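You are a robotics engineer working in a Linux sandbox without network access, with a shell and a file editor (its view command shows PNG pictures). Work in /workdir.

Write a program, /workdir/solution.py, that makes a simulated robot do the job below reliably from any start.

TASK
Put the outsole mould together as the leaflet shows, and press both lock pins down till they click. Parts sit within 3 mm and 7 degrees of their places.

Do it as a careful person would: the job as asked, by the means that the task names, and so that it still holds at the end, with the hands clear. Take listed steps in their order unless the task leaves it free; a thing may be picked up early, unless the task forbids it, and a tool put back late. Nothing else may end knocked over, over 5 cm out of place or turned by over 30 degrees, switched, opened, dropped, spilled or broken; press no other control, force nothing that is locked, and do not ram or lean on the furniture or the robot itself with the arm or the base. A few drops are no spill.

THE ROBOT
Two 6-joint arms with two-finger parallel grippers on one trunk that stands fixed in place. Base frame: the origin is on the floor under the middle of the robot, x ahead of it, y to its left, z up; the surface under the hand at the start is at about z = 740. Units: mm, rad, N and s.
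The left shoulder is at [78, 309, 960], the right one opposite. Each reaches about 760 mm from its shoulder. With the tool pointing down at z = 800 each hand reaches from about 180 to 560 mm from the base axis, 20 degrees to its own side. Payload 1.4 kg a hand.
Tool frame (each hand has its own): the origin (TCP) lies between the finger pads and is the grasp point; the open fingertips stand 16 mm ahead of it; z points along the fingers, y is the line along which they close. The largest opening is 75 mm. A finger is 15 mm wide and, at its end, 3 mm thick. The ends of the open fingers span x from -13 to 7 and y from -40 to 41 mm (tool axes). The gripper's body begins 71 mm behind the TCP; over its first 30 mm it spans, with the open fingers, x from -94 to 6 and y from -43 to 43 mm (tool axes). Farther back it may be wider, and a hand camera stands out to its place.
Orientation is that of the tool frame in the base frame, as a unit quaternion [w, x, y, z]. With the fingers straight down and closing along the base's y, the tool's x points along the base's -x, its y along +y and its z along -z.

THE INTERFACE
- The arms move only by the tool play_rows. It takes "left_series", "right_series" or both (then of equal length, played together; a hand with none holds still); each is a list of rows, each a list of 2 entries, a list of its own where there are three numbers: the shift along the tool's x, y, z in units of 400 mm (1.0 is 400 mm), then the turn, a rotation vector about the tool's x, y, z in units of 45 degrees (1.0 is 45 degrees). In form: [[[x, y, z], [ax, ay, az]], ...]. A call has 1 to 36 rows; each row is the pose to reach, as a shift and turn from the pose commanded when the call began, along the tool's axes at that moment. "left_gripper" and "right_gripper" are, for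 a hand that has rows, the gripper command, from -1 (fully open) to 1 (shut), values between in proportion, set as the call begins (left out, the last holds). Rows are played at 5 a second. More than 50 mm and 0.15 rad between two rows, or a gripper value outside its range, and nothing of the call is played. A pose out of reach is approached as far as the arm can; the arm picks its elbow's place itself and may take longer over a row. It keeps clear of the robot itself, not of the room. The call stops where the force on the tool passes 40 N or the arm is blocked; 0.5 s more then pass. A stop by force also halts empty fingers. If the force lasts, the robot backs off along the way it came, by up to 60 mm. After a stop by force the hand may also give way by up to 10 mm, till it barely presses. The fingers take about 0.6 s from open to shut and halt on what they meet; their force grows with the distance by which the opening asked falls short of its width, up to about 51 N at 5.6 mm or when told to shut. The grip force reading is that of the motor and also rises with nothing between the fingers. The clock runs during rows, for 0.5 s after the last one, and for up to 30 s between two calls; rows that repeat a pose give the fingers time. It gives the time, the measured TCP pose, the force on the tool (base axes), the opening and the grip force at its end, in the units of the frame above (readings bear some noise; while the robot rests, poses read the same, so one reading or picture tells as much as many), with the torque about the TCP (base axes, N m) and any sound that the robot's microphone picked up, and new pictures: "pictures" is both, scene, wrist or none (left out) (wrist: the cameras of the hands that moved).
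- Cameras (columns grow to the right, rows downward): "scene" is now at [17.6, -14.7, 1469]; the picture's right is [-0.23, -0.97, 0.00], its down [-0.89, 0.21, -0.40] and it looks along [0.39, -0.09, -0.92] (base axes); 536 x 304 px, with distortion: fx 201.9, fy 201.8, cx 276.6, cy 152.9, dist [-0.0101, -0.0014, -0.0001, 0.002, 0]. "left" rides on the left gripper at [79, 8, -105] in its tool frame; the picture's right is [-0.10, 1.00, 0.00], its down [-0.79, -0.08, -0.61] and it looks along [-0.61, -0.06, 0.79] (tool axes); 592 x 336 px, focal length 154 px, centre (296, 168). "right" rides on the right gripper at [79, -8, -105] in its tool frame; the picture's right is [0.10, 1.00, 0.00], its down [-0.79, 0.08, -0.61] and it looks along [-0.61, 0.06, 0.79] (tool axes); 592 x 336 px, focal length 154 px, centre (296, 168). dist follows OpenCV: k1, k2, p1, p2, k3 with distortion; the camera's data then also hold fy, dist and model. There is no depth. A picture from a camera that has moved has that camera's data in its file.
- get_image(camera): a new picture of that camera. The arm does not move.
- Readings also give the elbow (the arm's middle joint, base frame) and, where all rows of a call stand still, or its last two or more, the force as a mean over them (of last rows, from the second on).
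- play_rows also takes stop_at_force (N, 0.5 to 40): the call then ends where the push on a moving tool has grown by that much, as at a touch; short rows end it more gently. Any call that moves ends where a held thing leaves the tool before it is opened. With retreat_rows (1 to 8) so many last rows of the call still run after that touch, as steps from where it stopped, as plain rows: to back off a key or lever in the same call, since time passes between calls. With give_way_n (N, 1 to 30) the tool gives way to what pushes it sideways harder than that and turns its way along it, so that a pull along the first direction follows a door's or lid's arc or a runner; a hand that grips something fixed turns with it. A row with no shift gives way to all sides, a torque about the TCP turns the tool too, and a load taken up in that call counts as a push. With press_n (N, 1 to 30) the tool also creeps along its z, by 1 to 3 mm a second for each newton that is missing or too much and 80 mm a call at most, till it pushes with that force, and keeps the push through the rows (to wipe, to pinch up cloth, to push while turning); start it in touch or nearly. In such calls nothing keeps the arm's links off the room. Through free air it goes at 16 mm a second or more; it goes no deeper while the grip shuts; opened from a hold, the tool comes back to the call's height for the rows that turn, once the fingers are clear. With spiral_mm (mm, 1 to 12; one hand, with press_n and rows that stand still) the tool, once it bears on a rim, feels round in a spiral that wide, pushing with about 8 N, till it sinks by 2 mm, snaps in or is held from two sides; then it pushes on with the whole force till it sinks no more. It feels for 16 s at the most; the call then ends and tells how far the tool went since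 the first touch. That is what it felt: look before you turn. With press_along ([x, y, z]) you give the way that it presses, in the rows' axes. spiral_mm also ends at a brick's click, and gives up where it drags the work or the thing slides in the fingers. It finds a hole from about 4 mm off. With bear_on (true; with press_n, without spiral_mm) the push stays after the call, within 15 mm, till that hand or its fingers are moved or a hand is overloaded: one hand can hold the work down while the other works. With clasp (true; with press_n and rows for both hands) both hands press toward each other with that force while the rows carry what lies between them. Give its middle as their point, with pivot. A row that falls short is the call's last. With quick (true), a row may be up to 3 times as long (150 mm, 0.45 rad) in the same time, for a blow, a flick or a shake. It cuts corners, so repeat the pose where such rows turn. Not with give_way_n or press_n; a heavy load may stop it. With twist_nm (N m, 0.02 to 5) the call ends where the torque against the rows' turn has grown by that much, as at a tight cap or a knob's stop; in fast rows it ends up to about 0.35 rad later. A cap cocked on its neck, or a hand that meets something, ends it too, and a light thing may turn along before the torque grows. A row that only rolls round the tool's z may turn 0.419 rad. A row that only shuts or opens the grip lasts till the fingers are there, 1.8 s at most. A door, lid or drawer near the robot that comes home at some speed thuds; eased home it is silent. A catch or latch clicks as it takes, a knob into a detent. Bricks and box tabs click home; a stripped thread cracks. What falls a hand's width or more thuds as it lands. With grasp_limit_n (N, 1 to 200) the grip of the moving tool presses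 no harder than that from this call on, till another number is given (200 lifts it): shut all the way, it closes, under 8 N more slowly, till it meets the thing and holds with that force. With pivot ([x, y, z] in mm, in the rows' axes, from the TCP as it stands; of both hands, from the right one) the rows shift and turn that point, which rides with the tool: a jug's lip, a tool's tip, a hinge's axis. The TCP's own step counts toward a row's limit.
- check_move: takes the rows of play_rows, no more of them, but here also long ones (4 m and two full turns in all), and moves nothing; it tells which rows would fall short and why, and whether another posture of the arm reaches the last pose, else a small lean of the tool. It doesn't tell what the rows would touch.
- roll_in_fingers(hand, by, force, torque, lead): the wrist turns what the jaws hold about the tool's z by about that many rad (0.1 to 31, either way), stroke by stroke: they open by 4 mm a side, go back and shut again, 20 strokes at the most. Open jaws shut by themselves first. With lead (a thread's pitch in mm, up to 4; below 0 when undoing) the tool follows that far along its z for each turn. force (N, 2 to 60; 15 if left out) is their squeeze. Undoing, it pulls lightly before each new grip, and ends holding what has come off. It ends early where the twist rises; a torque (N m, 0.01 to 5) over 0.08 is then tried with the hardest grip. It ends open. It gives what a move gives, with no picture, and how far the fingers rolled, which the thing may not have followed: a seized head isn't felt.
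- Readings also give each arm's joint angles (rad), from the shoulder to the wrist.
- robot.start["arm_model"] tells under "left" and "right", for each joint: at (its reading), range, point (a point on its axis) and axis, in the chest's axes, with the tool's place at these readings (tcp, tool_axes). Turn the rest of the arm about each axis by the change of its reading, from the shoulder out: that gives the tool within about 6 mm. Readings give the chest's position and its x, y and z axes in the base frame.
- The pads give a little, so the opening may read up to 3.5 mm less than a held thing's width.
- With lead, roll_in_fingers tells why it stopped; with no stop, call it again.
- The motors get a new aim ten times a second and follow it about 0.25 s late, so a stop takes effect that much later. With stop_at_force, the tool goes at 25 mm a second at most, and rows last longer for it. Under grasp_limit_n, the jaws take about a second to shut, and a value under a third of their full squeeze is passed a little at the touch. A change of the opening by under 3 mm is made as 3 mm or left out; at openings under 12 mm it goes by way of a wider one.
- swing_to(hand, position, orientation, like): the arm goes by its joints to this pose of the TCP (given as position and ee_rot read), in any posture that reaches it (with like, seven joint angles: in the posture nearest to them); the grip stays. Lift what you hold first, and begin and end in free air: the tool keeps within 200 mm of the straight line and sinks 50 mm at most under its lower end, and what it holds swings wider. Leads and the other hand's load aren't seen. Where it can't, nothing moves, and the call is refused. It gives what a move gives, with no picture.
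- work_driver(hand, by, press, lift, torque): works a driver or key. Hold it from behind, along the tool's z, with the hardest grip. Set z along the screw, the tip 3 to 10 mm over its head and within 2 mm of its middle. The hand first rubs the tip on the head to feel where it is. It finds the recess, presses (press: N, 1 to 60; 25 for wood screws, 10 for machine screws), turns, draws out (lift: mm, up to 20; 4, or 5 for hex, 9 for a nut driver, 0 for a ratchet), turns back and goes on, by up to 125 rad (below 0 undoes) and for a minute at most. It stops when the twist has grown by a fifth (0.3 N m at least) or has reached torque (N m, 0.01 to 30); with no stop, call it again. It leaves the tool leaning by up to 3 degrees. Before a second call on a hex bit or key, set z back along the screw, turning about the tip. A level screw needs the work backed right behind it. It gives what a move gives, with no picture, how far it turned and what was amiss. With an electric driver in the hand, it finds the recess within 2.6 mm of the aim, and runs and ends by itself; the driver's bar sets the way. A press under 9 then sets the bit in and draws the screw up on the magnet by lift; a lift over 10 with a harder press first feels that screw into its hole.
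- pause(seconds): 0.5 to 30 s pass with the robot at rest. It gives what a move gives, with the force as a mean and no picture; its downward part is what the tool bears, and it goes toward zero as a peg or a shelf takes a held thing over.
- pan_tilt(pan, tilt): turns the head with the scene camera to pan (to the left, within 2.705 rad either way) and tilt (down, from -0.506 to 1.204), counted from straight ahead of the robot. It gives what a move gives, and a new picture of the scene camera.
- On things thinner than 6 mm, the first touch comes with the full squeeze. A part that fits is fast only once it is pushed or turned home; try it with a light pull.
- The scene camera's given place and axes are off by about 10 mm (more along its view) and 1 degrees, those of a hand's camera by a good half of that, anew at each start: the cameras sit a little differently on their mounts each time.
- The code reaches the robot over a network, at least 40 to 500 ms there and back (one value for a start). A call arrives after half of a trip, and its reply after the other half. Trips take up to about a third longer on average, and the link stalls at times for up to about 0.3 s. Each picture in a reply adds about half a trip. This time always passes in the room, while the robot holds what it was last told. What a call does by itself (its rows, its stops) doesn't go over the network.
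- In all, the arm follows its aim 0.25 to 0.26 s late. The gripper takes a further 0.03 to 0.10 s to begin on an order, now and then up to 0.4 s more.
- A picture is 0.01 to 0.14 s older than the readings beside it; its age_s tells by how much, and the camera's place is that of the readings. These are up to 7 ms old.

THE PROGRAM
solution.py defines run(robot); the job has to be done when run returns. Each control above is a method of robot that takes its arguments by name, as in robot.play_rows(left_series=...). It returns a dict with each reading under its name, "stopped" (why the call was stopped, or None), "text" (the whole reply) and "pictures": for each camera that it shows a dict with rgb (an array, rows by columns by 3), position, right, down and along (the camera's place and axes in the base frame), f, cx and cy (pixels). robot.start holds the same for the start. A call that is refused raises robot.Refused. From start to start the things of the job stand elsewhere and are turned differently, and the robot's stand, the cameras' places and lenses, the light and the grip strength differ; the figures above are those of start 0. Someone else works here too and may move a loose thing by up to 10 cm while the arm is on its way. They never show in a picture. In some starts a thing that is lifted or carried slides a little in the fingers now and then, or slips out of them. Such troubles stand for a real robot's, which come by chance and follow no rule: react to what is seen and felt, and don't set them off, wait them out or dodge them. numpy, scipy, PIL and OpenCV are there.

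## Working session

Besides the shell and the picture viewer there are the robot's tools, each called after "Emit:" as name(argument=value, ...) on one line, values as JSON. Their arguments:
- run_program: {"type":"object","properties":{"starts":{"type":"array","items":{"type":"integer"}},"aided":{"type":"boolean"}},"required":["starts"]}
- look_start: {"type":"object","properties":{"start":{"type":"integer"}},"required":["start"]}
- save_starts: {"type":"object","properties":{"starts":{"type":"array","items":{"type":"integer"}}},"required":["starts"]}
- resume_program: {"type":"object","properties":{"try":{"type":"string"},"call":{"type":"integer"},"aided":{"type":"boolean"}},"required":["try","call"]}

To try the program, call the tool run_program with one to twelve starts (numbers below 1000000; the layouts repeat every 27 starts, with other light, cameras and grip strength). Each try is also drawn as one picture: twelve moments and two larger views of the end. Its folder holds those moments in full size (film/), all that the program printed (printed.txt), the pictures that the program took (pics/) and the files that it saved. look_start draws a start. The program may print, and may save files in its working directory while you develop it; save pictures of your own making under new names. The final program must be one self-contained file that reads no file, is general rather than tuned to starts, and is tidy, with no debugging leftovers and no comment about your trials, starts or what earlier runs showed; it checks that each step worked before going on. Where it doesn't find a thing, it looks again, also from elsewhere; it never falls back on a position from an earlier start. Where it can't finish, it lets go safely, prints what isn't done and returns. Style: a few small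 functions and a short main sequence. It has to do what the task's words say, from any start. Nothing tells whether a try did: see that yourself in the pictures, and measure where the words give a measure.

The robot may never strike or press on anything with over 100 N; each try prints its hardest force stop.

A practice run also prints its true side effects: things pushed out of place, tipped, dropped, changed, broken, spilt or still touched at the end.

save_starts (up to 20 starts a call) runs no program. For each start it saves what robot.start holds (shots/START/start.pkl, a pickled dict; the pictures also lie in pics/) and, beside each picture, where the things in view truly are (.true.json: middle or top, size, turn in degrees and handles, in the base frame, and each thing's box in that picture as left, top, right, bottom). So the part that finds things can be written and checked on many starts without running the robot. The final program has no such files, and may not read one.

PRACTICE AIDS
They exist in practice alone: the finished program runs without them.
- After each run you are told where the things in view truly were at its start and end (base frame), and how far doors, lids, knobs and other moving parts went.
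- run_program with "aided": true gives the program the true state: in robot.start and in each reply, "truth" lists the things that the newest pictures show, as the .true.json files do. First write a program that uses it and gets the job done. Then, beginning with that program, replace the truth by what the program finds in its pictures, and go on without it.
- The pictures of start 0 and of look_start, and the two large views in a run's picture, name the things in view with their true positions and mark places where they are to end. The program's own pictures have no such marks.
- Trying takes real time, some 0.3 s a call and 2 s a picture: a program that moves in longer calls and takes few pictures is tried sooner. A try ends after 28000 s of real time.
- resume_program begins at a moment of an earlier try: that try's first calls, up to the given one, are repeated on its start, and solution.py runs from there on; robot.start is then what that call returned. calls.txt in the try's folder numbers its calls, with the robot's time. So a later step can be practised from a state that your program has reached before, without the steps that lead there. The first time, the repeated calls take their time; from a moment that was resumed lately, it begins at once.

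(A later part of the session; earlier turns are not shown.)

Emit:
resume_program(try="075_start14", call=650, aided=true)

```text
start 14: the program ran to its end; ended at 1643 s after 266 calls; force stops 1, the hardest at 40 N; side effects: md lid is still touched; md lock0 is still touched; picture: runs/080_start14/film.png
truly, at the start (base frame, mm): heel tread plate middle [378.0, -275.0, 752.0], turned 41.0 degrees; arch tread plate middle [460.0, -121.0, 747.0], turned -156.0 degrees; ball tread plate middle [527.0, -187.0, 747.0], turned -165.0 degrees; toe tread plate middle [617.0, -355.0, 747.0], turned -85.0 degrees; size stamp middle [470.0, -232.0, 750.0], turned -168.0 degrees; heel filler middle [662.0, 129.0, 745.0], turned 74.0 degrees; mould frame middle [424.0, 82.0, 751.0], turned -100.0 degrees; mould lid middle [526.0, 306.0, 755.0], turned 3.0 degrees; guide pin middle [617.0, 385.0, 782.0], turned -90.0 degrees; air vent middle [403.0, 385.0, 776.0], turned -90.0 degrees; guide pin middle [577.0, 385.0, 782.0], turned -90.0 degrees; air vent middle [369.0, 385.0, 776.0], turned -90.0 degrees; pouring bush middle [443.0, 385.0, 779.0], turned -90.0 degrees; lock pin middle [733.0, 386.0, 750.0], turned -66.0 degrees; lock pin middle [446.0, 439.0, 750.0], turned -51.0 degrees; yellow sandal middle [427.0, 645.0, 760.0], turned -5.0 degrees
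truly, at the end (base frame, mm): mould frame middle [547.0, 60.0, 779.0], turned -90.0 degrees; mould lid middle [548.0, 59.0, 805.0], turned -90.0 degrees; guide pin middle [548.0, 153.0, 780.0], turned -123.0 degrees; air vent middle [561.0, 1.0, 805.0], turned -90.0 degrees; guide pin middle [548.0, -34.0, 780.0], turned -124.0 degrees; air vent middle [548.0, 125.0, 800.0], turned -164.0 degrees; pouring bush middle [549.0, 94.0, 803.0], turned -166.0 degrees; lock pin middle [548.0, -60.0, 815.0], turned -160.0 degrees; lock pin middle [446.0, 439.0, 750.0], turned -51.0 degrees; mould leaflet middle [832.0, 72.0, 873.0], turned -101.0 degrees
truly, parts that move: shoe box lid flap turns from 90 (shut) to 0 (open) degrees: 0 at the start, 0 to 0 on the way, 0 at the end
-1)t0y-134 v(-65,0)t0y-164 g1,2 [-1.8 -2.  24.4] [ 4.4  2.3 77.2]
119 1 inward lo(119,-1,48)t1 f(0,-1) l(1,-1) v(59,-1)t0y-134 v(-65,0)t0y-164 g1,1
134 1 down   lo(119,0,43)t0 f(0,-1) l(1,0) v(59,-0)t0y-134 v(-65,0)t0y-164 g1,1 [ 0.4 -1.   0.3] [-5.  -6.4 25.5]
136 1 free   lo(119,0,43)t0 f(0,-1) l(1,0) v(59,-0)t0y-134 v(-66,0)t0y-164 g0,0
146 1 lifted lo(119,1,50)t0 f(0,0) l(0,0) v(59,-0)t0y-133 v(-66,0)t0y-164 g0,1
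151 2 (0, -1) pushed lo(120,-1,51)t0 f(0,-1) l(1,-1) v(59,-1)t0y-134 v(-66,0)t0y-164 g0,1
155 2 bearing lo(120,-1,51)t0 f(0,-1) l(1,0) v(59,-1)t0y-134 v(-65,0)t0y-164 g0,1 [-1.4 -2.6 23.7] [ 3.4 -0.5 76.6]
160 2 inward lo(120,-1,49)t0 f(0,0) l(1,0) v(59,-0)t0y-134 v(-65,0)t0y-164 g0,1
177 2 down   lo(119,0,43)t0 f(0,0) l(1,0) v(59,-0)t0y-134 v(-65,0)t0y-164 g0,1 [ 0.6 -1.2 -0.2] [-4.1 -7.  25.5]
179 2 free   lo(119,0,42)t0 f(0,0) l(1,0) v(59,-0)t0y-134 v(-66,0)t0y-164 g0,0
190 2 lifted lo(120,1,50)t1 f(0,0) l(1,1) v(59,1)t0y-133 v(-66,0)t0y-164 g0,3
194 3 (-1, 0) pushed lo(119,2,49)t2 f(0,0) l(0,1) v(59,2)t0y-133 v(-66,0)t0y-163 g0,3
198 3 bearing lo(119,2,50)t2 f(0,0) l(1,1) v(59,2)t0y-133 v(-66,0)t0y-163 g0,3 [-5.2 -9.  23.8] [ 2.8 -1.2 76.2]
204 3 inward lo(121,1,49)t2 f(0,0) l(1,1) v(59,2)t0y-133 v(-66,0)t0y-163 g0,3
213 3 down   lo(120,1,47)t2 f(0,0) l(1,1) v(59,2)t0y-133 v(-65,1)t0y-164 g1,3 [ 1.  -2.2  3. ] [-5.3 -9.4 25.5]
215 3 free   lo(120,1,47)t2 f(0,0) l(1,1) v(59,2)t0y-133 v(-65,1)t0y-164 g0,3
220 3 lifted lo(121,2,51)t2 f(0,0) l(1,1) v(59,1)t0y-133 v(-65,1)t0y-164 g0,3
226 4 (1, 1) pushed lo(121,2,51)t1 f(0,0) l(1,1) v(59,1)t0y-133 v(-65,1)t0y-164 g0,3
230 4 bearing lo(121,2,51)t1 f(0,0) l(1,1) v(59,2)t0y-133 v(-65,1)t0y-164 g0,3 [-2.6 -4.1 24. ] [ 1.6 -0.8 76.4]
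233 4 inward lo(121,1,50)t2 f(0,0) l(1,1) v(59,2)t0y-133 v(-65,1)t0y-164 g1,3
242 4 down   lo(120,1,42)t1 f(0,0) l(1,1) v(59,2)t0y-133 v(-65,1)t0y-164 g1,3 [ 0.1 -2.3 -0.3] [-2.8 -5.3 24.9]
244 4 free   lo(120,1,41)t1 f(0,0) l(1,1) v(59,2)t0y-133 v(-65,1)t0y-164 g1,3
250 4 lifted lo(120,0,49)t0 f(0,0) l(1,0) v(58,13)t90y-90 v(-65,1)t0y-164 g1,1
254 5 (-1, -1) pushed lo(120,0,50)t1 f(0,0) l(1,0) v(58,12)t90y-90 v(-65,1)t0y-164 g1,1
258 5 bearing lo(120,-1,51)t1 f(0,0) l(1,0) v(58,12)t90y-90 v(-65,1)t0y-164 g1,1 [-2.5 -3.2 23.1] [ 5.5  1.5 76.8]
261 5 inward lo(120,0,48)t1 f(0,0) l(1,0) v(58,12)t90y-90 v(-65,1)t0y-164 g1,1
 row 2 (left hand): the force on the tool passed its limit at 40 N (the readings are from after the stop); the commanded pose is now the measured one
```

```bash
cd /workdir; ls; wc -l src/*.py; cat src/10_geometry.py src/20_shapes.py
```

```text
__pycache__
an.py
cal1.py
cal2.py
cal3.py
ch.py
core.py
cr.py
d1.txt
d2.txt
dev
dims.py
dry.py
e.py
ed.py
fing.py
fitbase.py
gp.py
hop.py
jl.py
kin.py
kin2.py
kk.py
launch.py
lg.sh
lq.sh
mk.sh
mont.py
ortho.py
p1.py
p2.py
p3.py
p4.py
p5.py
p6.py
par.sh
pics
pl.py
rect.py
replay.py
res.py
res2.py
res3.py
rp.py
runs
shots
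sn.py
solution.py
src
src_bak1
src_bak2
src_bak3
src_bak4
src_bak5
src_bak6
src_bak7
src_bak8
start0
t1.py
t10.py
t11.py
t12.py
t13.py
t14.py
t15.py
t16.py
t17.py
t18.py
t19.py
t2.py
t20.py
t21.py
t22.py
t23.py
t24.py
t25.py
t26.py
t27.py
t28.py
t29.py
t3.py
t30.py
t4.py
t5.py
t6.py
t7.py
t8.py
t9.py
t_bl.py
t_body.py
t_body2.py
t_cap.py
t_cap2.py
t_drag.py
t_far.py
t_gap.py
t_lid.py
t_lid2.py
t_pk.py
t_refit.py
t_rel.py
t_st.py
tf.py
tl.py
tr.py
trk.py
v
   153 src/10_geometry.py
   177 src/20_shapes.py
   208 src/30_vision.py
   284 src/40_filter.py
   207 src/50_arm.py
   298 src/60_cell.py
   205 src/70_plan.py
   498 src/80_skills.py
    29 src/90_main.py
  2059 total
"""Assembles the outsole mould as its leaflet shows and presses both lock pins home.

All places are in the mould's frame: the origin lies on the table under the middle of the base,
x runs from heel to toe, y away from the robot and z up. Units are mm and rad.

The hand cameras are the only measure of place. Known shapes are fitted to the edges in every
picture, and one Kalman filter keeps both the parts' poses and the errors of each arm.
"""
import collections
import contextlib
import functools
import itertools
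import math

import cv2
import numpy as np
from scipy.interpolate import CubicSpline
from scipy.spatial.transform import Rotation

DEG = math.pi / 180
UP = np.array([0.0, 0.0, 1.0])
norm = np.linalg.norm


class Trouble(Exception):
    """A step did not work."""


# ---------------------------------------------------------------- geometry

def rot_x(a):
    c, s = math.cos(a), math.sin(a)
    return np.array([[1, 0, 0], [0, c, -s], [0, s, c]])


def rot_y(a):
    c, s = math.cos(a), math.sin(a)
    return np.array([[c, 0, s], [0, 1, 0], [-s, 0, c]])


def rot_z(a):
    c, s = math.cos(a), math.sin(a)
    return np.array([[c, -s, 0], [s, c, 0], [0, 0, 1]])


def rotation(vector):
    return cv2.Rodrigues(np.array(vector, float))[0]


def rotation_vector(matrix):
    return Rotation.from_matrix(matrix).as_rotvec()


def pose(place=(0, 0, 0), axes=np.eye(3)):
    matrix = np.eye(4)
    matrix[:3, :3], matrix[:3, 3] = axes, place
    return matrix


def inverse(matrix):
    return pose(-matrix[:3, :3].T @ matrix[:3, 3], matrix[:3, :3].T)


def moved(matrix, points):
    return np.asarray(points) @ matrix[:3, :3].T + matrix[:3, 3]


def nudged(matrix, twist):
    """The pose shifted by twist[:3] and turned about its own origin by twist[3:]."""
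    return pose(matrix[:3, 3] + twist[:3], rotation(twist[3:]) @ matrix[:3, :3])


def twist_between(start, end):
    return np.r_[end[:3, 3] - start[:3, 3], rotation_vector(end[:3, :3] @ start[:3, :3].T)]


def carried_twist(frame, other):
    """The matrix that gives the twist of another frame which rides on the first."""
    matrix = np.eye(6)
    matrix[:3, 3:] = np.cross(np.eye(3), other[:3, 3] - frame[:3, 3]).T
    return matrix


def raised(matrix, height):
    return pose(UP * height) @ matrix


def heading(matrix, axis=0):
    return math.atan2(matrix[1, axis], matrix[0, axis])


def wrapped(angle):
    return (angle + math.pi) % (2 * math.pi) - math.pi


def unit(vectors):
    return vectors / np.maximum(norm(vectors, axis=-1, keepdims=True), 1e-9)


def hand_axes(yaw, pitch):
    """Fingers down, closing level, and leaning by pitch towards the heading yaw."""
    return rot_z(yaw) @ rot_y(-pitch) @ np.diag([-1.0, 1.0, -1.0])


# ---------------------------------------------------------------- arm kinematics

JOINTS = [(rot_z, 2, (20, 0, 0)), (rot_y, 1, (0, 0, 264)), (rot_y, 1, (245, 0, 60)),
          (rot_y, 1, (74, 0, 0)), (rot_z, 2, (35.3, 0, 0)), (rot_x, 0, (131, 0, -44))]
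FLANGE = rot_y(90 * DEG)
JOINT_LOW = np.array([-1.5, -0.3, -1.15, -1.535, -1.535, -2.059])
JOINT_HIGH = np.array([1.5, 2.059, 1.483, 1.535, 1.535, 2.059])


def chain(angles):
    """The tool's pose from the shoulder, and each joint's axis and a point on it."""
    place, axes, pivots, spindles = np.zeros(3), np.eye(3), [], []
    for angle, (turn, axis, link) in zip(angles, JOINTS):
        pivots.append(place)
        spindles.append(axes[:, axis])
        axes = axes @ turn(angle)
        place = place + axes @ link
    return pose(place, axes @ FLANGE), np.array(spindles), np.array(pivots)


def jacobian(angles):
    tool, spindles, pivots = chain(angles)
    return np.vstack([np.cross(spindles, tool[:3, 3] - pivots).T, spindles.T])


def joint_angles(tools):
    """The joint angles for tool poses given from the shoulder; the arm is stretched if they are too far."""
    x, y, up = np.moveaxis(tools[..., :3, 3] - tools[..., :3, :3] @ (44, 0, 166.3), -1, 0)
    swing, axes = np.arctan2(y, x), tools[..., :3, :3] @ FLANGE.T
    cos, sin = np.cos(swing)[..., None], np.sin(swing)[..., None]
    ahead, across = cos * axes[..., 0, :] + sin * axes[..., 1, :], cos * axes[..., 1, :] - sin * axes[..., 0, :]
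    dip = np.arctan2(-axes[..., 2, 0], ahead[..., 0])
    out, up = np.hypot(x, y) - 20 - 74 * np.cos(dip), up + 74 * np.sin(dip)
    forearm = math.hypot(245, 60)
    cosine = (out ** 2 + up ** 2 - 264 ** 2 - forearm ** 2) / (2 * 264 * forearm)
    bend = np.arccos(np.clip(cosine, -1, 1))
    shoulder = np.arctan2(out, up) - np.arctan2(forearm * np.sin(bend), 264 + forearm * cosine)
    elbow = bend - math.atan2(245, 60)
    return np.stack([swing, shoulder, elbow, dip - shoulder - elbow, np.arcsin(np.clip(across[..., 0], -1, 1)),
                     np.arctan2(-across[..., 2], across[..., 1])], -1)


def gravity_torques(angles):
    """Roughly what the arm's own weight asks of each joint, in N m."""
    tool, spindles, pivots = chain(angles)
    centres = np.vstack([(pivots[1:4] + pivots[2:5]) / 2, pivots[4], moved(tool, (-35, 0, -90))])
    weights = np.array([14.4, 9.6, 4.6, 3.9, 7.8])[:, None] * -UP / 1000
    return np.array([0] + [np.cross(centres[j - 1:] - pivots[j], weights[j - 1:]).sum(0) @ spindles[j]
                           for j in range(1, 6)])


# ---------------------------------------------------------------- shapes

def circle(radius, x=0.0, y=0.0):
    angles = np.linspace(0, 2 * math.pi, int(12 + 1.5 * radius), endpoint=False)
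    radius /= math.cos(angles[1] / 2)
    return np.c_[x + radius * np.cos(angles), y + radius * np.sin(angles)]


def rectangle(length, width, x=0.0, y=0.0):
    return np.array([[-1, -1], [1, -1], [1, 1], [-1, 1]]) * (length / 2, width / 2) + (x, y)


def subdivided(outline, step):
    ends = np.roll(outline, -1, 0)
    return np.vstack([np.linspace(a, b, int(norm(b - a) / step) + 1, endpoint=False)
                      for a, b in zip(outline, ends)])


class Prism:
    """An upright slab: a counter-clockwise outline with holes, between two heights.

    tone names its colour, and shows tells whether its whole silhouette or only its top stands out.
    """

    def __init__(self, outline, bottom, top, tone, holes=(), shows='silhouette'):
        self.outline = subdivided(outline, 5)
        self.holes = [subdivided(hole[::-1], 5) for hole in holes]
        self.bottom, self.top, self.tone, self.shows = bottom, top, tone, shows
        self.corner = outline.min(0) - 4
        solid = np.zeros(np.ceil((outline.max(0) + 4 - self.corner) * 4).astype(int)[::-1], np.uint8)
        loops = [np.round((loop - self.corner) * 64).astype(np.int32) for loop in [outline, *holes]]
        cv2.fillPoly(solid, loops, 1, shift=4)
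        self.volume = solid.sum() / 16 * (top - bottom)
        self.field = (cv2.distanceTransform(1 - solid, cv2.DIST_L2, 5)
                      - cv2.distanceTransform(solid, cv2.DIST_L2, 5)) / 4

    def distance(self, points):
        """How far the points lie outside the slab; below zero inside it."""
        cells = (points[..., :2] - self.corner) * 4
        inside = np.clip(cells, 0, np.array(self.field.shape[::-1]) - 1)
        column, row = np.moveaxis(np.round(inside).astype(int), -1, 0)
        beside = self.field[row, column] + norm(cells - inside, axis=-1) / 4
        over = np.maximum(points[..., 2] - self.top, self.bottom - points[..., 2])
        return np.where(np.minimum(beside, over) > 0, np.hypot(beside, over), np.maximum(beside, over))

    def hides(self, points, eye):
        """Which of the points this slab hides from the eye."""
        rays = eye - points
        low = np.r_[self.outline.min(0), self.bottom]
        high = np.r_[self.outline.max(0), self.top]
        crossings = (np.array([low, high])[:, None] - points) / np.where(np.abs(rays) < 1e-6, 1e-6, rays)
        enter, leave = np.maximum(crossings.min(0).max(1), 0), np.minimum(crossings.max(0).min(1), 1)
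        hidden = enter < leave
        steps = np.linspace(enter[hidden], leave[hidden], 14)[1:-1, :, None]
        hidden[hidden] = (self.distance(points[hidden] + steps * rays[hidden]) < -0.7).any(0)
        return hidden

    def edges(self, eye):
        """Points on the edges that the eye may see, with each edge's direction and outer side."""
        found = []
        for loop in [self.outline] + self.holes * int(eye[2] > self.top):
            ends = np.roll(loop, -1, 0)
            middles, along = (loop + ends) / 2, np.c_[unit(ends - loop), np.zeros(len(loop))]
            outward = np.cross(along, UP)
            facing = ((eye[:2] - middles) * outward[:, :2]).sum(1) > 0
            top = np.hstack([middles, np.full((len(loop), 1), self.top), along, outward])
            if loop is not self.outline:
                found.append(np.c_[top, np.ones(len(top))])
                continue
            if self.shows == 'top':
                rim = top[np.full(len(top), eye[2] > self.top)]
            else:
                top[:, 8] = 1
                bottom = np.hstack([middles, np.full((len(loop), 1), self.bottom), along, outward - UP])
                corners = np.flatnonzero(facing != np.roll(facing, 1))
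                sides = [[*loop[k], z, *UP, *(outward[k] + outward[k - 1])] for k in corners
                         for z in np.arange(self.bottom + 1.5, self.top - 1, 3)]
                rim = np.vstack([top[facing != (eye[2] > self.top)], bottom[facing != (eye[2] < self.bottom)],
                                 np.reshape(sides, (-1, 9))])
            found.append(np.c_[rim, np.zeros(len(rim))])
        return np.vstack(found)


def corner_points(prisms):
    return np.vstack([np.c_[prism.outline, np.full(len(prism.outline), z)]
                      for prism in prisms for z in (prism.bottom, prism.top)])


SOLE = np.array([
    (-75.8, 0), (-74.5, -7.5), (-70, -14.7), (-61.7, -20), (-50, -22.2), (-35, -21.8), (-20, -21.2),
    (-5, -22.3), (10, -25.8), (25, -29.7), (38, -30.8), (50, -30), (60, -27), (70, -19), (74.7, -10.8),
    (75.8, -3.3), (74.7, 4), (70, 13), (60, 22), (50, 27), (40, 29.5), (30, 30.3), (18.3, 29.7),
    (5, 27.3), (-10, 24.3), (-25, 23), (-35, 22.4), (-45, 22.6), (-55, 21.8), (-63.3, 18.8), (-70, 14.2),
    (-74.2, 7.5)]) * 0.993


def sole(grown):
    """The pocket's outline, grown by a margin."""
    loop = np.vstack([SOLE, SOLE[0]])
    lengths = np.r_[0, np.cumsum(norm(np.diff(loop, axis=0), axis=1))]
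    curve = CubicSpline(lengths, loop, bc_type='periodic')
    steps = np.linspace(0, lengths[-1], 110, endpoint=False)
    return curve(steps) + grown * unit(curve(steps, 1))[:, ::-1] * (1, -1)


def cut(outline, start, end):
    """The part of an outline between two values of x."""
    for limit, side in ((start, 1), (end, -1)):
        kept = []
        for a, b in zip(outline, np.roll(outline, -1, 0)):
            if side * (a[0] - limit) >= 0:
                kept.append(a)
            if (a[0] - limit) * (b[0] - limit) < 0:
                kept.append(a + (b - a) * (limit - a[0]) / (b[0] - a[0]))
        outline = np.array(kept)
    return outline


def eared_sole():
    """The outline of frame and lid: the sole with an ear for the pins at each end."""
    rim, ear = sole(7.3), 12.6
    angles = np.linspace(-90, 90, 11) * DEG
    tip = np.c_[119.3 + ear * np.cos(angles), ear * np.sin(angles)]
    near = cut(rim[:, ::-1], -99, -ear)[:, ::-1]
    far = cut(rim[:, ::-1], ear, 99)[:, ::-1]
    near, far = np.roll(near, -near[:, 0].argmin(), 0), np.roll(far, -far[:, 0].argmax(), 0)
    return np.vstack([near, tip, far, -tip])


BASE_TOP, POCKET_FLOOR, LID_TOP, RACK_TOP = 28, 23, 58, 34
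GUIDE_X, LOCK_X, BUSH_X, VENT_X, STAMP_AT = 94, 119, -36, (-66, 58), (-10.3, 1.1)
PLATE_X = {'heel': (-74.7, -30.2), 'arch': (-29.5, 7.2), 'ball': (7.9, 41.5), 'toe': (42.2, 74.7)}
RACK_SEATS = {'vent': (-129, -95), 'bush': (-55,), 'guide pin': (79, 119)}


def plate(name, holes=()):
    outline = cut(sole(-0.7), *PLATE_X[name])
    return Prism(outline - (np.mean(PLATE_X[name]), 0), 0, 14, 'green', holes)


PIN_HOLES = [circle(radius, side * x) for radius, x in ((5, GUIDE_X), (4, LOCK_X)) for side in (-1, 1)]
LID_HOLES = [circle(5.3, BUSH_X)] + [circle(3.6, x) for x in VENT_X]
SHAPES = {
    'base': [Prism(rectangle(297.8, 119.3), POCKET_FLOOR, BASE_TOP, 'pale', PIN_HOLES + [sole(0)], 'top'),
             Prism(rectangle(297.8, 119.3), 0, POCKET_FLOOR, None, PIN_HOLES + [circle(6.3, *STAMP_AT)])],
    'stamp': [Prism(circle(5.6), 0, 21, 'yellow')],
    'heel': [plate('heel'), Prism(circle(2.4), 16, 24, None), Prism(circle(5), 14, 16, None)],
    'arch': [plate('arch', [circle(6.8, 0.8, 1.1)])],
    'ball': [plate('ball')],
    'toe': [plate('toe')],
    'filler': [Prism(circle(12), 0, 10, 'brown', [circle(3.2)])],
    'frame': [Prism(eared_sole(), 0, 22, 'pale', PIN_HOLES + [sole(0)], 'top')],
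    'lid': [Prism(eared_sole(), 0, 8, 'pale', PIN_HOLES + LID_HOLES, 'top'),
            Prism(rectangle(36, 12.5, 4.2), 8, 30, 'dark')],
    'rack': [Prism(rectangle(300, 36), 0, RACK_TOP, 'brown', [circle(4, -9), circle(4, 37)])],
    'leaflet foot': [Prism(rectangle(425, 16, y=8), 0, 0.1, 'paper', shows='top')],
    'leaflet': [Prism(rectangle(430, 290, y=145), -150, 0, None)],
    'robot': [Prism(rectangle(100, 960, x=142), 0, 868, None)] + [Prism(circle(72, 60, y), 0, 1050, None) for y in (-300, 300)],
    'next workplace': [Prism(rectangle(200, 600), 0, 45, None)],
    'guide pin': [Prism(circle(4.9), 0, 55, 'steel')],
    'vent': [Prism(circle(6.5), 7, 19.5, 'copper'), Prism(circle(3.1), 0.5, 7, 'copper')],
    'bush': [Prism(circle(12), 7, 25.5, 'yellow'), Prism(circle(4.8), 0.5, 7, 'yellow')],
    'lock pin': [Prism(circle(10), 45, 60, 'red'), Prism(circle(3.4), 2, 45, 'steel')],
}
SHAPES['stocked rack'] = SHAPES['rack'] + [Prism(circle(12, *RACK_SEATS['bush']), RACK_TOP, RACK_TOP + 18.5, 'yellow')]
ROUND = ('stamp', 'filler', 'guide pin', 'vent', 'bush', 'lock pin')


def rests(name):
    """The ways in which a part may lie on the table, the usual one first, with its first prism over the origin."""
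    prism = SHAPES[name][0]
    lying = pose((-(prism.bottom + prism.top) / 2, 0, prism.outline[0, 0]), rot_y(90 * DEG))
    headlong = pose(UP * prism.top, rot_y(180 * DEG))
    return {'stamp': [pose(), lying], 'guide pin': [lying, pose()], 'lock pin': [lying, headlong],
            'vent': [lying, headlong, pose()], 'bush': [lying, headlong, pose()]}.get(name, [pose()])
```

```bash
cd /workdir; cat src/50_arm.py
```

```text
# ---------------------------------------------------------------- moving an arm

STICKING = np.array([4, 16, 13, 10, 7, 5]) / 1000
STIFFNESS = np.array([80, 80, 80, 10, 10, 10]) * 1000
LEVERS = np.array([450, 450, 350, 240, 170, 100])
OPEN, EMPTY = 75, 1.5
FINGERTIP = np.array([7, 0, 16])
HAND_BALLS = np.array([(0, 0, 0, 20), (-15, 0, -35, 45), (-44, 0, -90, 68), (60, 0, -105, 35), (-44, 0, -160, 55)])


class Arm(ArmModel):
    """Moves an arm in its joints' terms, leading each joint by what its friction holds back."""

    def __init__(self, robot, name):
        super().__init__(name, robot.start)
        self.robot, self.aim, self.heard, self.failures = robot, self.angles, '', []
        self.leads = np.array([-STICKING, STICKING])
        self.rest = np.array([0.6 * self.side, 0, 0.3, 1.2, 0, 0])

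    def solve(self, tools):
        """The joint readings at which the tool truly has these poses."""
        angles = joint_angles(inverse(self.root()) @ tools)
        return angles - self.bias(angles if angles.ndim == 1 else self.angles)

    def bearing(self, point):
        """The heading from the shoulder to a point."""
        return math.atan2(*(point - self.root()[:3, 3])[1::-1])

    def nearest(self, tool):
        return np.clip(self.solve(tool), JOINT_LOW + 0.03, JOINT_HIGH - 0.03)

    def strain(self, tools):
        """How awkward these poses are for the arm, or how like one that failed; infinite out of reach."""
        angles = self.solve(tools)
        room = np.minimum(angles - JOINT_LOW, JOINT_HIGH - angles)
        cost = (0.1 / np.maximum(room, 0.01)).sum(-1) + 0.7 * np.square(angles[..., 4:]).sum(-1)
        for stretched, scale in ((-0.3, 0.25), (-0.85, 0.07)):
            cost += np.square(np.maximum(stretched - angles[..., 2], 0) / scale)
        cost += sum(10 * np.exp(-np.square(angles - failure).sum(-1) / 0.15) for failure in self.failures)
        return np.where(room.min(-1) > 0.07, cost, np.inf)

    def balls(self, angles):
        """Rows of middle and radius of balls that take in the hand and the forearm."""
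        tool, _, pivots = chain(angles)
        middles = np.vstack([moved(tool, HAND_BALLS[:, :3]), np.linspace(pivots[2], pivots[3], 5)])
        return np.c_[moved(self.root(), middles), np.r_[HAND_BALLS[:, 3], np.full(5, 50)]]

    def gap(self, angles):
        """The room that these joint angles leave to the other arm."""
        mine, theirs = self.balls(angles)[:, None], self.other.balls(self.other.angles)
        return (norm((mine - theirs)[..., :3], axis=2) - (mine + theirs)[..., 3]).min()

    def play(self, aims, width=None, **options):
        """Plays rows through these joint aims."""
        aims = [aim for start, end in zip([self.aim, *aims], aims) for aim in self.sweep(start, end)]
        while len(aims) > 36:
            self.play(aims[:36], width)
            aims = aims[36:]
        start = inverse(chain(self.aim)[0])
        steps = [start @ chain(aim)[0] for aim in aims]
        options[self.name + '_series'] = [[list(step[:3, 3] / 400), list(rotation_vector(step[:3, :3]) / (45 * DEG))]
                                          for step in steps]
        if width is not None:
            options[self.name + '_gripper'] = float(np.clip(1 - 2 * width / OPEN, -1, 1))
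        try:
            reply = self.robot.play_rows(**options)
        except self.robot.Refused as refusal:
            raise Trouble(f'the {self.name} arm refused a move: {refusal}') from None
        self.read(reply)
        self.heard += str(reply.get('heard', ''))
        self.aim = self.angles if reply['stopped'] else np.array(aims[-1])
        if reply['stopped'] or 'out of reach' in reply['text']:
            self.settle_aim()
            if reply['stopped'] or np.abs(self.angles - aims[-1]).max() > 0.04:
                raise Trouble(f"the {self.name} arm fell short: {reply['stopped'] or 'out of reach'}")
        if self.load and self.width < EMPTY:
            raise Trouble(f'the {self.load.name} slipped out of the fingers')
        return reply

    def settle_aim(self):
        """Makes the pose at which the arm stands its commanded pose."""
        tool = self.shoulder @ chain(self.angles)[0]
        turn = np.roll(Rotation.from_matrix(tool[:3, :3]).as_quat(), 1)
        with contextlib.suppress(self.robot.Refused):
            reply = self.robot.swing_to(hand=self.name, position=list(tool[:3, 3]), orientation=list(turn))
            self.aim = self.angles
            self.read(reply)

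    def sweep(self, start, end, step=35):
        """Joint aims that lead evenly from start to end."""
        poses = [chain(angles)[0] for angles in np.linspace(start, end, 5)]
        twists = np.array([twist_between(a, b) for a, b in zip(poses, poses[1:])])
        count = 4 * max(norm(twists[:, :3], axis=1).max() / step, norm(twists[:, 3:], axis=1).max() / 0.12)
        return list(np.linspace(start, end, int(count) + 2)[1:])

    def line(self, start, end, step):
        """Joint aims that keep the tool on the straight line between two poses."""
        twist = twist_between(start, end)
        count = int(max(norm(twist[:3]) / step, norm(twist[3:]) / 0.07)) + 1
        return [self.nearest(nudged(start, twist * (k + 1) / count)) for k in range(count)]

    def loading(self, angles, force, point):
        """How far the aims must lead the joints for a point of the hand to exert this force."""
        push = force @ self.root()[:3, :3]
        return np.r_[push, np.cross(chain(angles)[0][:3, :3] @ point, push)] @ jacobian(angles) / STIFFNESS

    def led(self, path):
        """The aims that lead each joint along a path against its friction and the load, and the share of each lead."""
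        def carrying(angles):
            return self.loading(angles, self.load.weight * UP, self.load.pose[:3, 3]) if self.load else 0

        low, high = self.leads
        share, aims = np.clip((self.aim - self.angles - carrying(self.angles) - low) / (high - low), 0, 1), []
        for last, angles in zip([self.angles, *path], path):
            share = np.clip(share + (angles - last) * LEVERS, 0, 1)
            aims.append(angles + carrying(angles) + low + share * (high - low))
        return aims, share

    def follow(self, path, width=None):
        """Moves along a path through free air and learns the leads from what is missing at its end."""
        aims, share = self.led(path + path[-1:])
        self.play(aims, width)
        missing = path[-1] - self.angles
        if np.abs(missing).max() < 0.025:
            self.leads += 0.3 * np.clip(missing, -0.01, 0.01) * [share == 0, share == 1]
            self.leads = np.clip(self.leads, np.outer((-2, 0.1), STICKING), np.outer((-0.1, 2), STICKING))

    def glide(self, tool, step=8):
        self.follow(self.line(self.tool(), tool, step))

    def creep(self, tool, push, tolerances):
        """Brings the load to its place in a tool pose in small steps, over it first and then down; gives what is left.

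        Where it is held up, it pushes harder and harder until it has reached the given push.
        """
        def way(to):
            return (to @ self.load.pose - self.load.where())[:3, 3]

        force, nearest = np.zeros(3), norm(way(tool) / tolerances)
        for _ in range(24):
            if norm(way(tool) / tolerances) < 1 or norm(force) > push:
                break
            step = raised(tool, max(-way(tool)[2] - 2, 0))
            self.urge([(step, force, 1)] * 2)
            if norm(way(tool) / tolerances) < nearest - 0.6 / min(tolerances):
                force, nearest = force / 2, norm(way(tool) / tolerances)
            else:
                force = force + push / 5.5 * unit(way(step))
        left = way(tool)
        self.settle_aim()
        return left

    def urge(self, steps):
        """Goes through steps of (tool pose, force, rows), loading the joints so that the load or fingertip pushes thus."""
        path, loads, start, before = [], [], self.tool(), np.zeros(3)
        point = self.load.pose[:3, 3] if self.load else FINGERTIP
        for tool, force, rows in steps:
            for share in np.arange(1, rows + 1) / rows:
                path.append(self.nearest(nudged(start, twist_between(start, tool) * share)))
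                loads.append(self.loading(path[-1], before + (force - before) * share, point))
            start, before = tool, force
        return self.play(list(np.add(self.led(path)[0], loads)))

    def grip(self, width):
        self.play([self.aim] * 5, width)

    def squeeze(self):
        """Shuts the fingers gently before it shuts them hard, as a blow can fling a tapering part away."""
        self.settle_aim()
        for limit, rows in ((15, 7), (200, 3)):
            self.play([self.aim] * rows, 0, grasp_limit_n=limit)


# ---------------------------------------------------------------- keeping clear of things

@functools.lru_cache(maxsize=None)
def gripper_points(width):
    """Rows of a point on the hand, in the tool's frame, and the room that it needs."""
    points = []
    for z in (16, 13, 9, 4, -3, -11, -22, -34, -45, -56):
        back = np.interp(z, (-56, -34, 13, 16), (-55, -42.6, -12.8, -8))
        thick = np.interp(z, (-50, -11, 14), (24, 7.4, 3.1))
        room = np.interp(z, (-56, 13), (6, 1))
        for x in np.linspace(back, 7, int((7 - back) / 8) + 2):
            points += [(x, side * (width / 2 + y), z, room) for side in (-1, 1) for y in (0, thick)]
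    points += [(x, y, z, 8) for x in np.linspace(-94, 6, 8) for y in np.linspace(-43, 43, 7) for z in (-71, -101)]
    points += [(x, y, -105, 24) for x in (25, 50, 79) for y in (-14, 14)]
    return np.array(points + [(-44, 0, -135, 50), (-44, 0, -175, 60)])


def clearance(points, room, things):
    """The least spare room between these points and the table or any of the things."""
    least = (points[..., 2] - room).min()
    room = np.broadcast_to(room, points.shape[:-1])
    for thing in things:
        local = moved(inverse(thing.pose), points)
        near = (np.abs(local - thing.middle) < thing.extent + room[..., None] + 25).all(-1)
        if near.any():
            least = min(least, *((prism.distance(local[near]) - room[near]).min() for prism in thing.prisms))
    return least


def hand_clearance(tools, widths, things):
    points = np.vstack([gripper_points(round(width)) for width in widths])
    return clearance(np.array([moved(tool, points[:, :3]) for tool in tools]), points[:, 3], things)
```

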